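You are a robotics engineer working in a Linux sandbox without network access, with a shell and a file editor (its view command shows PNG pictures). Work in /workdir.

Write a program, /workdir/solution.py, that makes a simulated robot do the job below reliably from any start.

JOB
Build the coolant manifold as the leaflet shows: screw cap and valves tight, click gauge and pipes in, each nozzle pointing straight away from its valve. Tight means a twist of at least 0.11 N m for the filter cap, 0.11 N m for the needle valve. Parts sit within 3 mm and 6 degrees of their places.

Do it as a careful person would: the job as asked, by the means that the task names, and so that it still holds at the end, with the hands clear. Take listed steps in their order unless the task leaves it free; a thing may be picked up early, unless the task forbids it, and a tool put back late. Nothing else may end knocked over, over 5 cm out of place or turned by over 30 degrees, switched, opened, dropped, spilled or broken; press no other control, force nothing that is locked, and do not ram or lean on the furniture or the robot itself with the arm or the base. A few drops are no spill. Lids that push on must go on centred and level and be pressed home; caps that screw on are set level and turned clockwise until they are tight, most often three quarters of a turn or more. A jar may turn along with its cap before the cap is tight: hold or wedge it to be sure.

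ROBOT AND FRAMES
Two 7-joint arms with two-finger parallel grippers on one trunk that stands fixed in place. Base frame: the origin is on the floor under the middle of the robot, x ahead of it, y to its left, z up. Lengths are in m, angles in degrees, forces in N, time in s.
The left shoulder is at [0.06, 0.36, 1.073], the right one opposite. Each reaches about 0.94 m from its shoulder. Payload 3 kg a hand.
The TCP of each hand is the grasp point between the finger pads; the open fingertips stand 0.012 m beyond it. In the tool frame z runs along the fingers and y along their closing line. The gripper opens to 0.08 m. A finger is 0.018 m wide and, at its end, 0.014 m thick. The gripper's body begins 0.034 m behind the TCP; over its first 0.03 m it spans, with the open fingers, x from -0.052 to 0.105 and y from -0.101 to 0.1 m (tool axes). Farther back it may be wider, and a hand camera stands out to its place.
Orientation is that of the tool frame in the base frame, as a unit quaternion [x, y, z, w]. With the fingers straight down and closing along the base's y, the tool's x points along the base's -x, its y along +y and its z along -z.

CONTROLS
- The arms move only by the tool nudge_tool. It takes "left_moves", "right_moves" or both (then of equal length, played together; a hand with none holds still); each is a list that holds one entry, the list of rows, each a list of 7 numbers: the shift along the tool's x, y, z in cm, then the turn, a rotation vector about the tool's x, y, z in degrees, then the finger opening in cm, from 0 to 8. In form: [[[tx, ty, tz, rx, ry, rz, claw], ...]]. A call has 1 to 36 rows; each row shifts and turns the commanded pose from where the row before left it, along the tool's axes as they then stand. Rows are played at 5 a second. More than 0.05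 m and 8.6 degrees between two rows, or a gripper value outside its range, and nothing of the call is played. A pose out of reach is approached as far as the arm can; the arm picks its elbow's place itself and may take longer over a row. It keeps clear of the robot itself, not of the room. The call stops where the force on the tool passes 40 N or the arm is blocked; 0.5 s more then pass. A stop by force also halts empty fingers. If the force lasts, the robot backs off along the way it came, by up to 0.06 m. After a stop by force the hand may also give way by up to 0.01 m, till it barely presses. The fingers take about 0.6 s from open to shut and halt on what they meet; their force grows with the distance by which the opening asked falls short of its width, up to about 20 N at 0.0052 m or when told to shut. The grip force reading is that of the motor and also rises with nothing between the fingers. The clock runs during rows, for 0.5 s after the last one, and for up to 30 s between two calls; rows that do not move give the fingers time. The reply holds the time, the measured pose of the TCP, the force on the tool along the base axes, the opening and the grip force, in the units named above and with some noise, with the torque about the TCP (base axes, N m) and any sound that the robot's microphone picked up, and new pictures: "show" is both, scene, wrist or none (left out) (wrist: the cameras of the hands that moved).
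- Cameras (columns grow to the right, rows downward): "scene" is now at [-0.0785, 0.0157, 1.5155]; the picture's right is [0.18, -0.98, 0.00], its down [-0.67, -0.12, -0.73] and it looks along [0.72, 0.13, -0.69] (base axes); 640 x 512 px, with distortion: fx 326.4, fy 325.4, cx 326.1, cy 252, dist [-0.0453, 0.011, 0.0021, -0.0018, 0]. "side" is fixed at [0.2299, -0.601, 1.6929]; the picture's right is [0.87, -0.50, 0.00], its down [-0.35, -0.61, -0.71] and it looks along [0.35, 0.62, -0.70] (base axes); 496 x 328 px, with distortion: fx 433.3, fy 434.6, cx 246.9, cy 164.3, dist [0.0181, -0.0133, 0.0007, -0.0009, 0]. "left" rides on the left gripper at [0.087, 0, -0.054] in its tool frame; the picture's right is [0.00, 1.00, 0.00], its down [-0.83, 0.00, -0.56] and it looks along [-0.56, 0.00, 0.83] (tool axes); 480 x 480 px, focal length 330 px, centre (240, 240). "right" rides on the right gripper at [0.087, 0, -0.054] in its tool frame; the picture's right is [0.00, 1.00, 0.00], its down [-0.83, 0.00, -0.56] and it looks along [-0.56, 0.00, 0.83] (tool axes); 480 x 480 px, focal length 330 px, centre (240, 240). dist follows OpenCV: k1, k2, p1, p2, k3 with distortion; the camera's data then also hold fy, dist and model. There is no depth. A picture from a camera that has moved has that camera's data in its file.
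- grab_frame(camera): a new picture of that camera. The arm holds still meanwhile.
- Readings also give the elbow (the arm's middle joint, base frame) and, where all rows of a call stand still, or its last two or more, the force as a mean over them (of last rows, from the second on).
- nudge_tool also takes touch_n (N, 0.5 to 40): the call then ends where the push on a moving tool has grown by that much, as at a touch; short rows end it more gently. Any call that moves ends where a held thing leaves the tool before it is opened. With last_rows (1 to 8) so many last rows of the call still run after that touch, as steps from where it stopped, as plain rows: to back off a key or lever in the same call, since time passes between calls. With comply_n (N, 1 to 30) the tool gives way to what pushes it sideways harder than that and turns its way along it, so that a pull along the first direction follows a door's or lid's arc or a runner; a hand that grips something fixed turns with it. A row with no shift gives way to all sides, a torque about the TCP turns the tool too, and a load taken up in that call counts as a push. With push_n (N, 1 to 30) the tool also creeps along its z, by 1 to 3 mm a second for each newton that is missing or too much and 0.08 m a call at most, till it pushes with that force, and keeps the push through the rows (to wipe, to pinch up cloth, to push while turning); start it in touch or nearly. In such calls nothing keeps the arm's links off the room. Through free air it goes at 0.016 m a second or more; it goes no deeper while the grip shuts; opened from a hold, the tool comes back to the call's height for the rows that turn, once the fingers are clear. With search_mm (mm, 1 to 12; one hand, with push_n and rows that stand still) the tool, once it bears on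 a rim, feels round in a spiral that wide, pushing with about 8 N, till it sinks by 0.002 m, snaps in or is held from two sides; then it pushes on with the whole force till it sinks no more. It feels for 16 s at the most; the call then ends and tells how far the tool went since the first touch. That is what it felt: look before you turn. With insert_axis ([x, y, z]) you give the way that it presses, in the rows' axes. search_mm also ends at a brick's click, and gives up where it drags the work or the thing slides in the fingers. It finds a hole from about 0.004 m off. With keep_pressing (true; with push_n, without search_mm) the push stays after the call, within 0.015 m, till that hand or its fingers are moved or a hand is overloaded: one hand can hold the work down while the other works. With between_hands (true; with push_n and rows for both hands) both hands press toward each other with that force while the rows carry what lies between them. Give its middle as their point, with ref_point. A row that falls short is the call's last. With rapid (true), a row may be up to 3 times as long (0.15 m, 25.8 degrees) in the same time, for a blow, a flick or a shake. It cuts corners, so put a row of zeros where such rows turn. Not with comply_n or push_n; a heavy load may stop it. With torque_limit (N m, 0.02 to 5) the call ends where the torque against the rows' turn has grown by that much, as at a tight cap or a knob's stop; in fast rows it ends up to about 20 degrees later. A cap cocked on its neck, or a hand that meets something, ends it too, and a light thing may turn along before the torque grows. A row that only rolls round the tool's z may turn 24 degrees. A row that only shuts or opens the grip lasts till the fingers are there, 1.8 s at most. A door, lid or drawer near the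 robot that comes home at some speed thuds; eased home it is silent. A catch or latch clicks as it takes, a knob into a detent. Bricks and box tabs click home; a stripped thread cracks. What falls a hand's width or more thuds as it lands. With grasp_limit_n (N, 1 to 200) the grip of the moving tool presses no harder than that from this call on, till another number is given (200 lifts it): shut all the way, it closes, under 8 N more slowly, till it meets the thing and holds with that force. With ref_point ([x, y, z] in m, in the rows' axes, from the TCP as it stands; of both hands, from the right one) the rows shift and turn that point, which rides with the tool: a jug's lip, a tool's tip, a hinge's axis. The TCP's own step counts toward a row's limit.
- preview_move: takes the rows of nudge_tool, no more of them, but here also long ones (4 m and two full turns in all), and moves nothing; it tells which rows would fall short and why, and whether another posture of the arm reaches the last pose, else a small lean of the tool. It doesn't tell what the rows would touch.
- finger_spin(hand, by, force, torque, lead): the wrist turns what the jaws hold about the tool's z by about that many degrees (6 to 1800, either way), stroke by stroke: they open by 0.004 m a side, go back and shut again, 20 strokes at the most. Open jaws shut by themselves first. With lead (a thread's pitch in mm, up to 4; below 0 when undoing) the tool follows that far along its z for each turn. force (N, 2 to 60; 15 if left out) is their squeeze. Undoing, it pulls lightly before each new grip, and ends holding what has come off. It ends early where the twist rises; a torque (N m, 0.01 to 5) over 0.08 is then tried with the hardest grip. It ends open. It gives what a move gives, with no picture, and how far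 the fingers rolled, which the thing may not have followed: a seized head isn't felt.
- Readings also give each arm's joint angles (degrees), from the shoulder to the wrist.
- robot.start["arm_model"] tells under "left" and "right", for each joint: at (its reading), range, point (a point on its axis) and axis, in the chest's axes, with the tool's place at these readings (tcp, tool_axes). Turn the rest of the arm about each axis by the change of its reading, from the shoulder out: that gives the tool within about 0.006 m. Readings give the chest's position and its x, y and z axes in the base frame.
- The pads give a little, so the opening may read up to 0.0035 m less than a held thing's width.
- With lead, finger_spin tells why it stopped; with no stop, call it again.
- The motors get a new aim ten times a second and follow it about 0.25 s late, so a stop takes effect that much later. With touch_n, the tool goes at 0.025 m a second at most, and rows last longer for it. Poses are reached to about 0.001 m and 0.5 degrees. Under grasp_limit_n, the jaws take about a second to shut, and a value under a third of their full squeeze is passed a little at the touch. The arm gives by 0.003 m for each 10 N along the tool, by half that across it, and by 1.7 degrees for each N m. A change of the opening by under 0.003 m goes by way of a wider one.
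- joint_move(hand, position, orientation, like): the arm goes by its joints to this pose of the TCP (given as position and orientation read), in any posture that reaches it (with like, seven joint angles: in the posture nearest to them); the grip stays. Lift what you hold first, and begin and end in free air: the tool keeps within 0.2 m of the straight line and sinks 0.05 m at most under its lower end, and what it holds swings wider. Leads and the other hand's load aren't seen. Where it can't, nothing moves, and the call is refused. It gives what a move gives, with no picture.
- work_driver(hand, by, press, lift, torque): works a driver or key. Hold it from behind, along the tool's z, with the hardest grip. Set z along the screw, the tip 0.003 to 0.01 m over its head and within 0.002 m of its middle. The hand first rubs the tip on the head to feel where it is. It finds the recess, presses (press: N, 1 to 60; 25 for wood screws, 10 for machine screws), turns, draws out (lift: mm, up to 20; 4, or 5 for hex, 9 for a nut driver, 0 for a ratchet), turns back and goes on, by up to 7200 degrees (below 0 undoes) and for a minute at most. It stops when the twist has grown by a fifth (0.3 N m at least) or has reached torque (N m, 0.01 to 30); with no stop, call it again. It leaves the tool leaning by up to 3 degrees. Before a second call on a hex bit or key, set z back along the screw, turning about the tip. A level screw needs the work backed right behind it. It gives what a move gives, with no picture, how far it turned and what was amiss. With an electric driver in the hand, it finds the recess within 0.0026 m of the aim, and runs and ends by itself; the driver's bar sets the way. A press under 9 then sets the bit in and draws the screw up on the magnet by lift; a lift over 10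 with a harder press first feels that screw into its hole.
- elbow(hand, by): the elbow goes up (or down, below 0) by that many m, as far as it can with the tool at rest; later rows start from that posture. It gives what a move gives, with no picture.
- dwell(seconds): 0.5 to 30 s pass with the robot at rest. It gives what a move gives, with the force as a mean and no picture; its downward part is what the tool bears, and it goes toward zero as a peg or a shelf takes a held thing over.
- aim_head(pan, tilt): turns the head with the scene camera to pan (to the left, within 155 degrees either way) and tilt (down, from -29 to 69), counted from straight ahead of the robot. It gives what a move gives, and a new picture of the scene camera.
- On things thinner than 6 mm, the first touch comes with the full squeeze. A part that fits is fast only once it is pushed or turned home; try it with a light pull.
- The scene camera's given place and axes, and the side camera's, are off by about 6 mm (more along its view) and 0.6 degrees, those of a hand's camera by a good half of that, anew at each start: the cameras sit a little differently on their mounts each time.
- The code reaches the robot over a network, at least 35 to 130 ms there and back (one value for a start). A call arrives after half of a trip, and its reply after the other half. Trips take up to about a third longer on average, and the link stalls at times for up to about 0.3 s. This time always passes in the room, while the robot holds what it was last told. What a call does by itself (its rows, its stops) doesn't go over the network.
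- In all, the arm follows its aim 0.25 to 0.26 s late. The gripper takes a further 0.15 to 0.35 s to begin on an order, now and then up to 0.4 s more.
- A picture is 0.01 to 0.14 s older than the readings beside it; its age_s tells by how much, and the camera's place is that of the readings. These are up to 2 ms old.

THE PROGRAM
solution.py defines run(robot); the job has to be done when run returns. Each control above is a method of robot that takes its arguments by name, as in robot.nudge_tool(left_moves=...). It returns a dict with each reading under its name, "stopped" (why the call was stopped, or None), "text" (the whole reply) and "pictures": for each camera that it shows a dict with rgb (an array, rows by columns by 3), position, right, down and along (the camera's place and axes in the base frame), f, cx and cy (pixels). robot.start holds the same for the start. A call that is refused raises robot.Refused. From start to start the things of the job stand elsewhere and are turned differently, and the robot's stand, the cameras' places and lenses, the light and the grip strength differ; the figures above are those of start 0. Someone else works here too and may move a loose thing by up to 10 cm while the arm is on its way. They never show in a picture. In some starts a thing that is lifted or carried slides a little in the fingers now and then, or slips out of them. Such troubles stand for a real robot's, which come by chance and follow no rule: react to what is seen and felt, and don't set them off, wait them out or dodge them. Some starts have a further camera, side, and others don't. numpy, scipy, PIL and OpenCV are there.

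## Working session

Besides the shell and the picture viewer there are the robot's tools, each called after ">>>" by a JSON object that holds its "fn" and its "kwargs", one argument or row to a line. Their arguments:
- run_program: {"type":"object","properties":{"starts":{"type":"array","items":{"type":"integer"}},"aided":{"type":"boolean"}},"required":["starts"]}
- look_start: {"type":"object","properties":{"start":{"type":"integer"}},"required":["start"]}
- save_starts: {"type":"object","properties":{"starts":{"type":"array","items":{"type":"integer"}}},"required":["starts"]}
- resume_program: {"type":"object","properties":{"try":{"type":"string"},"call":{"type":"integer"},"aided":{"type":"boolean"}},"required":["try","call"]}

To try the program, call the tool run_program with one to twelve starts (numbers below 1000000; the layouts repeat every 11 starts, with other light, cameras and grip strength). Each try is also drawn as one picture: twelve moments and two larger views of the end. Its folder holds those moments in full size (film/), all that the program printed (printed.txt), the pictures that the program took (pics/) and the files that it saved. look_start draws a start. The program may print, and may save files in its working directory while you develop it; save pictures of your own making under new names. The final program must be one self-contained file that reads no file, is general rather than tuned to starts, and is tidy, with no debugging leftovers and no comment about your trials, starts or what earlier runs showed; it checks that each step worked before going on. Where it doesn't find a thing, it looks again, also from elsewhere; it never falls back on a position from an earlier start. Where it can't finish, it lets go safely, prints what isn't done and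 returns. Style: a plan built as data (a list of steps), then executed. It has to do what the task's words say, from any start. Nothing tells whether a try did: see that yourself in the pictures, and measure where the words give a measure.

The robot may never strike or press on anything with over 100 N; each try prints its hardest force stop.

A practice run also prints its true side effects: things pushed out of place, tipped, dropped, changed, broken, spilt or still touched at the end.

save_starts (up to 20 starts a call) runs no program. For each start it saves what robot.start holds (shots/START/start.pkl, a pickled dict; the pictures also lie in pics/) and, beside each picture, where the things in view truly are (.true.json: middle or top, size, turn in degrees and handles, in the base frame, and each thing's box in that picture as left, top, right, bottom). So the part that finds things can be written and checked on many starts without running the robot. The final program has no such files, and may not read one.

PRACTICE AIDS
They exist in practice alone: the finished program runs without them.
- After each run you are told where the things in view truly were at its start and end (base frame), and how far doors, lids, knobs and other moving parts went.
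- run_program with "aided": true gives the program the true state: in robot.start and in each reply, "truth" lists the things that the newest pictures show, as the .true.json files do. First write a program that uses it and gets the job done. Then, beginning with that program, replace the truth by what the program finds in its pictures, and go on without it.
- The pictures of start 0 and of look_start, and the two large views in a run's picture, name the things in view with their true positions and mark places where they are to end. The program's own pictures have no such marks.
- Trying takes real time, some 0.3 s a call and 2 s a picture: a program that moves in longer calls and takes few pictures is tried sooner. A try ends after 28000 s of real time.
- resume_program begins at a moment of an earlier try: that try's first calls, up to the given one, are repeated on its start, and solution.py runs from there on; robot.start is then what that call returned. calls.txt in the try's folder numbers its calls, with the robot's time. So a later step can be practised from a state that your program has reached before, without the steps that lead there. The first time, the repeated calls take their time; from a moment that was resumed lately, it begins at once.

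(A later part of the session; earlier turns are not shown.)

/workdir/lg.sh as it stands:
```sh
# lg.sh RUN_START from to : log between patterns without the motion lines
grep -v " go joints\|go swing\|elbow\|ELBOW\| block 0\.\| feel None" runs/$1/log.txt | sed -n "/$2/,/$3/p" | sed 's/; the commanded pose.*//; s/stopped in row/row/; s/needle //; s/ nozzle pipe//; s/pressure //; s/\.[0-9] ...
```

View /tmp/m.png

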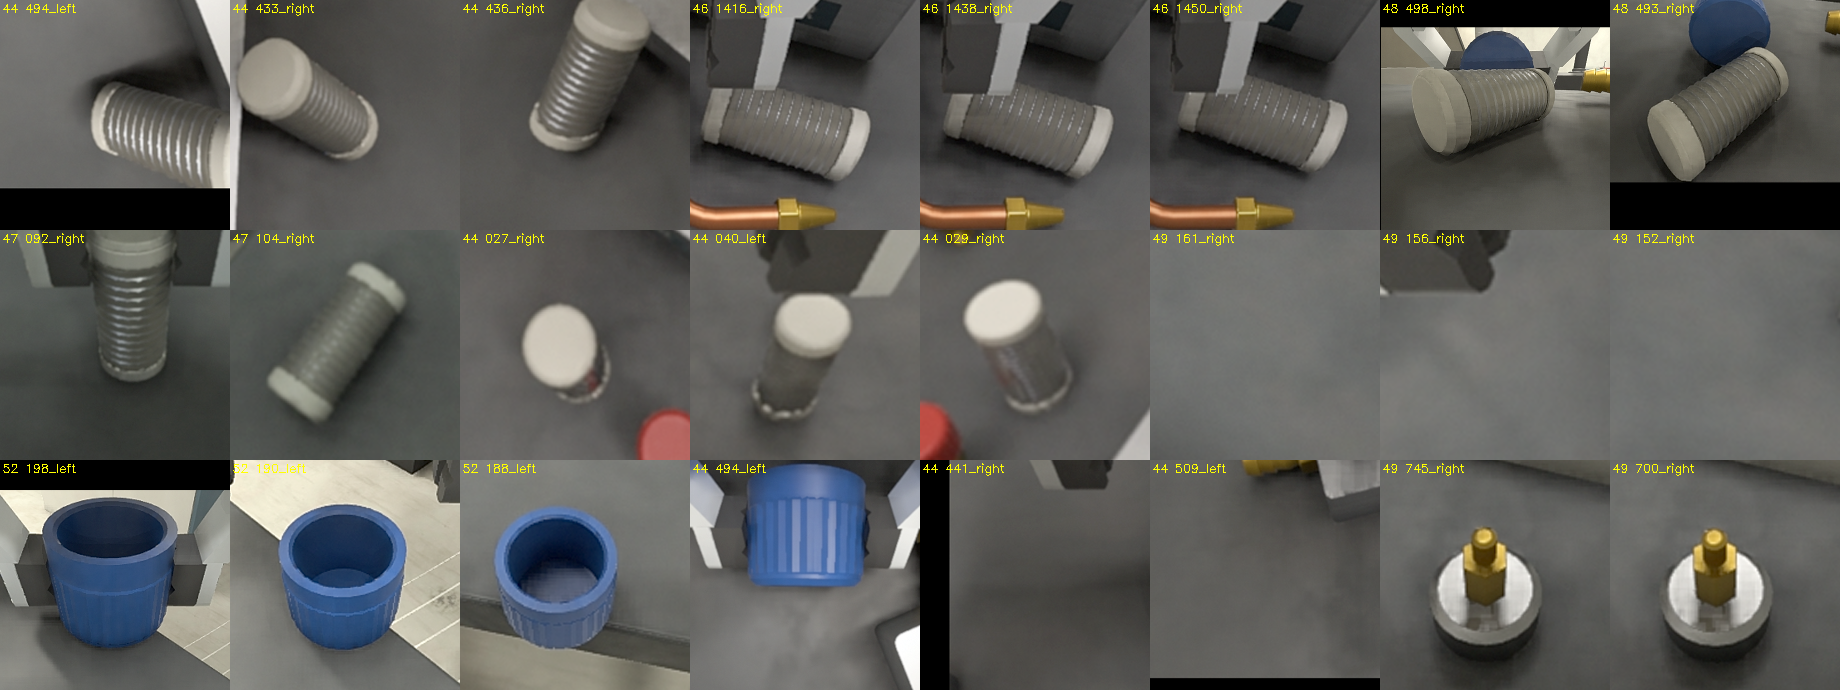

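```bash
cd /workdir && sh lg.sh 017_start45 "Done: screw the second" "FAILED: screw the third" | grep -v " go " | sed -n 5,42p; echo; sh lg.sh 017_start48 "DROPPED pressure" "FAILED: click the gauge" | grep -v " go " | head -16; echo;  sh lg.sh 017_start49 "DROPPED pressure" "FAILED: click the gauge" | grep -v " go " | head -18; echo;  sh lg.sh 017_start50 "DROPPED pressure" "FAILED: click the gauge" | grep -v " go " | head -24
```

```text
1171 closed 0.741 0.0203 39 [0.3, 0.3, -0.0] 0.00217
1179 DROPPED valve 13 [642 334 791 y8 t0.4]
1179 SETBACK practice drop
1200 valve 0.735 [625 342 776 y0 t180.0] None
1214 valve 0.757 [625 342 776 y-0 t180.0] [625 342 776 y0 t180.0]
1219 valve 0.677 [625 342 776 y-0 t178.7] [625 342 776 y-0 t180.0]
1219 grasp 6 left 30 False 0.0201
1227 closed 0.575 0.0204 38 [-0.2, -0.1, -0.1] 0
1231 set down [767 176 761 y165 t105.0]
1240 held 0.643 0.575 [-0.1, -0.0, -0.1] 8.54e-07
1248 feel row 12 (l [0.0, -0.2, 0.4]
1270 valve 0.543 [762 170 747 y163 t82.0] None
1277 valve 0.604 [761 170 747 y163 t82.0] [762 170 747 y163 t82.0]
1281 valve 0.617 [761 169 747 y163 t81.6] [761 170 747 y163 t82.0]
1281 grasp 2.43 left 40 False 0.0201
1288 closed 0.568 0.0203 39 [-0.4, 0.1, 0.0] 0
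1308 held 0.56 0.568 [0.0, 0.0, -0.5] 0
1309 noblock 0.383
1317 held 0.591 0.568 [-0.0, -0.0, -0.7] 0
1325 held 0.575 0.568 [0.0, 0.0, -0.6] 0
1325 noblock 0.328
1334 held 0.601 0.568 [-0.0, 0.0, -0.8] 0
1342 held 0.563 0.568 [0.0, 0.0, -0.7] 0
1342 noblock 0.312
1352 held 0.593 0.568 [-0.0, 0.0, -0.8] 0
1360 held 0.577 0.568 [0.0, 0.0, -0.7] 0
1360 noblock 0.339
1369 held 0.594 0.568 [-0.0, 0.0, -0.9] 0
1375 held 0.573 0.568 [0.0, 0.0, -0.7] 0
1375 noblock 0.332
1382 held 0.578 0.568 [-0.0, -0.0, -0.9] 0
1389 held 0.565 0.568 [0.0, 0.0, -0.8] 8.54e-07
1390 noblock 0.334
1396 held 0.59 0.568 [-0.0, 0.0, -1.0] 0
1404 held 0.564 0.568 [0.0, 0.0, -0.8] 1.48e-06
1404 noblock 0.344
1414 held 0.592 0.568 [-0.0, -0.0, -1.1] 0
1421 held 0.557 0.568 [0.0, 0.1, -0.9] 8.54e-07

2388 DROPPED gauge 16 [615 183 844 y78 t0.2]
2388 SETBACK practice drop
2410 gauge 0.493 [611 217 740 y0 t0.0] None
2424 gauge 0.488 [611 217 740 y0 t0.0] [611 217 740 y0 t0.0]
2429 gauge 0.506 [611 217 740 y72 t0.0] [611 217 740 y72 t0.0]
2433 gauge 0.458 [611 218 740 y71 t0.0] [611 217 740 y71 t0.0]
2433 grasp 0.596 left 0 True 0.0392
2438 closed 0.456 0.0387 39 [0.4, 0.2, 0.0] 0.0233
2447 held 0.413 0.456 [-0.0, -0.1, -0.3] 0
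2461 feel row 12 (l [-0.7, 0.1, 0.2]
2461 hop (0, 0) 30 [0.7, 0.1] [0.0, 0.0]
2469 feel row 8 (le [0.1, 1.0, -0.2]
2469 hop (1.6, 0) 29 [1.2, 0.3] [1.6, -0.0]
2479 feel row 8 (le [-0.6, 0.5, -0.1]
2479 hop (-1.6, 0) 30 [-1.3, 0.1] [-1.6, 0.0]
2489 feel row 8 (le [-1.0, 0.4, 0.4]

1610 DROPPED gauge 13 [757 -286 816 y-103 t17.8]
1610 SETBACK practice drop
1639 gauge 0.597 [835 -324 791 y0 t180.0] None
1662 gauge 0.323 [829 -321 791 y-0 t180.0] [835 -324 791 y0 t180.0]
1694 gauge 0.505 [835 -324 791 y0 t180.0] None
1707 gauge 0.305 [829 -320 791 y-0 t180.0] [835 -324 791 y0 t180.0]
1739 gauge 0.527 [835 -324 791 y0 t180.0] None
1750 gauge 0.306 [829 -321 791 y-0 t180.0] [835 -324 791 y0 t180.0]
1782 gauge 0.529 [835 -324 791 y0 t180.0] None
1797 gauge 0.31 [829 -321 791 y-0 t180.0] [835 -324 791 y0 t180.0]
1825 gauge 0.531 [835 -324 791 y0 t180.0] None
1836 gauge 0.307 [829 -321 791 y-0 t180.0] [835 -324 791 y0 t180.0]
1867 gauge 0.538 [835 -324 791 y0 t180.0] None
1879 gauge 0.314 [829 -321 791 y-0 t180.0] [835 -324 791 y0 t180.0]
1907 gauge 0.535 [835 -324 791 y0 t180.0] None
1920 gauge 0.303 [829 -321 791 y-0 t180.0] [835 -324 791 y0 t180.0]
1950 gauge 0.525 [835 -324 791 y0 t180.0] None
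1962 gauge 0.317 [829 -322 791 y-0 t180.0] [835 -324 791 y0 t180.0]

1827 DROPPED gauge 18 [750 343 845 y102 t1.1]
1827 SETBACK practice drop
1855 gauge 0.454 [776 417 742 y-164 t64.0] None
1873 gauge 0.591 [777 417 742 y-164 t64.0] [776 417 742 y-164 t64.0]
1881 gauge 0.544 [777 417 744 y-163 t66.2] [777 417 742 y-164 t64.0]
1881 grasp 5.51 left 0 False 0.0515
1887 SETBACK the fingers closed to 45 mm instead of 51.5
1900 SETBACK there is no way to take the gauge
1936 SETBACK there is no way to take the gauge
1990 SETBACK there is no way to take the gauge
2054 SETBACK there is no way to take the gauge
2054 FAILED: click the gauge in
```

```bash
cd /workdir && sh lg.sh 017_start45 "DROPPED short" "Done: click the middle" 110| grep -v " go \|feel" ; echo; sh lg.sh 017_start48 "DROPPED middle" "Done: click the middle" 110| grep -v " go \|feel"; sh lg.sh 017_start46 "DROPPED short" "FAILED: click the short" 110| grep -v " go " | tail -22
```

```text
1981 DROPPED short 2 [859 -64 820 y-17 t3.8]
1981 SETBACK practice drop
2001 noblock 0
2019 short 0.286 [878 -80 746 y-8 t0.2] None
2019 middle 0.711 [857 -130 746 y-5 t0.1] [857 -130 746 y-4 t0.2]
2019 tall 0.665 [895 -26 745 y-19 t0.4] [895 -27 746 y-20 t0.2]
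2026 short 0.544 [874 -78 758 y-12 t5.8] None
2044 short 0.577 [875 -78 758 y-12 t5.8] [874 -78 758 y-12 t5.8]
2052 short 0.684 [875 -78 758 y-12 t6.0] [875 -78 758 y-12 t5.8]
2052 grasp 3.02 right 30 True 0.0072
2063 closed 0.694 0.0071 38 [-0.2, 0.1, -0.0] 0.0176
2080 held 0.638 0.694 [0.0, 0.0, 0.0] 0
2081 foot 0.54 [0.2, 0.5, 0.0]
2092 hop (0, 0) 22 [0.5, -0.5] [-0.2, -0.5]
2096 down 10 0
2100 press None [-4.26, -2.07, 8.64] snap
2100 in 9 snap
2109 check 0.668 [635 145 750 y-3 t0.0] [635 145 750 y-2 t0.0]
2109 off 0.000461 -0.453
2109 Done: click the short pipe in
2117 middle 0.633 [857 -129 746 y-5 t0.1] [857 -130 746 y-5 t0.1]
2122 middle 0.716 [856 -130 746 y-4 t0.3] [857 -129 746 y-5 t0.1]
2122 grasp 1.21 right 25 True 0.0072
2132 closed 0.67 0.0075 39 [0.2, -0.2, -0.0] 0.0358
2138 DROPPED middle 1 [857 -131 837 y-4 t0.3]
2138 SETBACK practice drop
2154 noblock 0
2169 middle 0.174 [857 -133 746 y5 t0.2] None
2169 tall 0.662 [894 -27 745 y-19 t0.3] [895 -26 745 y-19 t0.4]
2177 middle 0.554 [855 -129 762 y-4 t14.8] None
2197 middle 0.638 [854 -130 762 y-3 t14.8] [855 -129 762 y-4 t14.8]
2202 middle 0.653 [856 -129 761 y-4 t13.8] [854 -130 762 y-3 t14.8]
2202 grasp 2.02 right 25 False 0.0072
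2210 closed 0.739 0.0069 39 [0.4, -0.4, -0.0] 0.453
2223 held 0.756 0.739 [-0.0, 0.0, 0.1] 1.21e-06
2224 foot 0 [0.0, 0.0, 0.0]
2230 hop (0, 0) 22 [0.0, -0.1] [0.0, 0.0]
2232 in 17 
2241 check 0.43 [641 239 751 y38 t0.0] [640 239 751 y42 t0.0]
2241 off -0.00574 41.7
2256 middle 0.466 [643 242 751 y44 t0.0] [641 239 751 y38 t0.0]
2261 middle 0.609 [642 240 750 y42 t1.1] [643 242 751 y44 t0.0]
2261 grasp 4.37e-09 left 0 True 0.0072
2271 closed 0.726 0.0071 38 [-0.5, -0.0, -0.0] 0.0649
2282 check 0.647 [642 240 749 y41 t1.1] [642 240 750 y42 t1.1]
2282 off -0.0079 44.5
2297 middle 0.529 [643 240 749 y43 t1.1] [642 240 749 y41 t1.1]
2303 middle 0.672 [641 240 749 y41 t1.7] [643 240 749 y43 t1.1]
2303 grasp 0.000718 left 0 True 0.0072
2313 closed 0.768 0.0071 39 [0.2, 0.0, -0.0] 0.00827
2323 held 0.731 0.768 [0.0, 0.0, -0.5] 1.21e-06
2324 foot 0.498 [-0.8, 0.0, -0.0]
2330 hop (0, 0) 28 [1.4, -1.3] [0.8, -0.0]
2340 hop (1.6, 0) 22 [2.2, -0.9] [2.4, -0.0]
2344 down 9.75 0
2347 press None [-3.7, 1.18, 8.76] snap
2347 in 8.76 snap
2356 check 0.684 [639 192 748 y-3 t0.0] [639 192 750 y-3 t0.0]
2356 off -0.00134 0.0387
2356 Done: click the middle pipe in

3534 DROPPED middle 2 [777 -179 801 y-8 t0.3]
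3534 SETBACK practice drop
3567 middle 0.276 [797 -214 745 y1 t0.2] None
3567 tall 0.731 [838 -114 746 y-24 t0.3] [837 -114 746 y-24 t0.5]
3572 middle 0.54 [791 -215 759 y-8 t9.3] None
3589 middle 0.549 [791 -214 759 y-8 t9.3] [791 -215 759 y-8 t9.3]
3594 middle 0.687 [791 -214 759 y-9 t9.1] [791 -214 759 y-8 t9.3]
3594 grasp 0.605 right 5 True 0.0072
3604 closed 0.551 0.0071 40 [-0.3, -0.2, -0.0] 0.0261
3619 held 0.587 0.551 [-0.0, -0.1, 0.5] 0
3620 foot 0.486 [0.1, -1.5, 0.0]
3632 hop (0, 0) 29 [-1.4, 1.9] [-0.1, 1.5]
3647 hop (1.6, 0) 23 [1.3, 1.5] [1.5, 1.5]
3651 down 10 0
3656 press None [-3.43, -5.45, 8.75] snap
3656 in 9.43 snap
3665 check 0.703 [635 140 748 y1 t0.0] [635 140 750 y2 t0.0]
3665 off -0.00121 -1.18
3665 Done: click the middle pipe in
4261 short 0.655 [684 44 751 y109 t95.9] [684 44 751 y110 t95.9]
4265 short 0.615 [684 44 752 y109 t96.4] [684 44 751 y109 t95.9]
4265 grasp 5.69 right 20 False 0.0072
4267 feel row 9 (ri [1.6, 0.2, 0.6]
4267 SETBACK the fingers met something on their way down
4290 short 0.642 [684 43 752 y109 t96.4] [684 44 752 y109 t96.4]
4296 short 0.597 [684 44 752 y109 t96.9] [684 43 752 y109 t96.4]
4296 grasp 5.69 right 20 False 0.0072
4298 feel row 9 (ri [0.9, 0.4, -0.1]
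4298 SETBACK the fingers met something on their way down
4327 short 0.657 [684 44 752 y109 t96.9] [684 44 752 y109 t96.9]
4331 short 0.606 [684 44 752 y109 t96.9] [684 44 752 y109 t96.9]
4331 grasp 5.69 right 20 False 0.0072
4333 feel row 10 (r [-0.1, 0.0, -0.5]
4333 SETBACK the fingers met something on their way down
4353 short 0.663 [684 43 752 y109 t96.9] [684 44 752 y109 t96.9]
4358 short 0.608 [684 44 752 y109 t96.9] [684 43 752 y109 t96.9]
4358 grasp 5.69 right 20 False 0.0072
4364 closed 0.525 0.0069 22 [-0.5, 0.5, -0.0] 0.000383
4366 set down [736 -209 751 y-75 t93.0]
4372 SETBACK the right arm stopped: row 20 (right hand): the held thing left the tool
4372 FAILED: click the short pipe in
```

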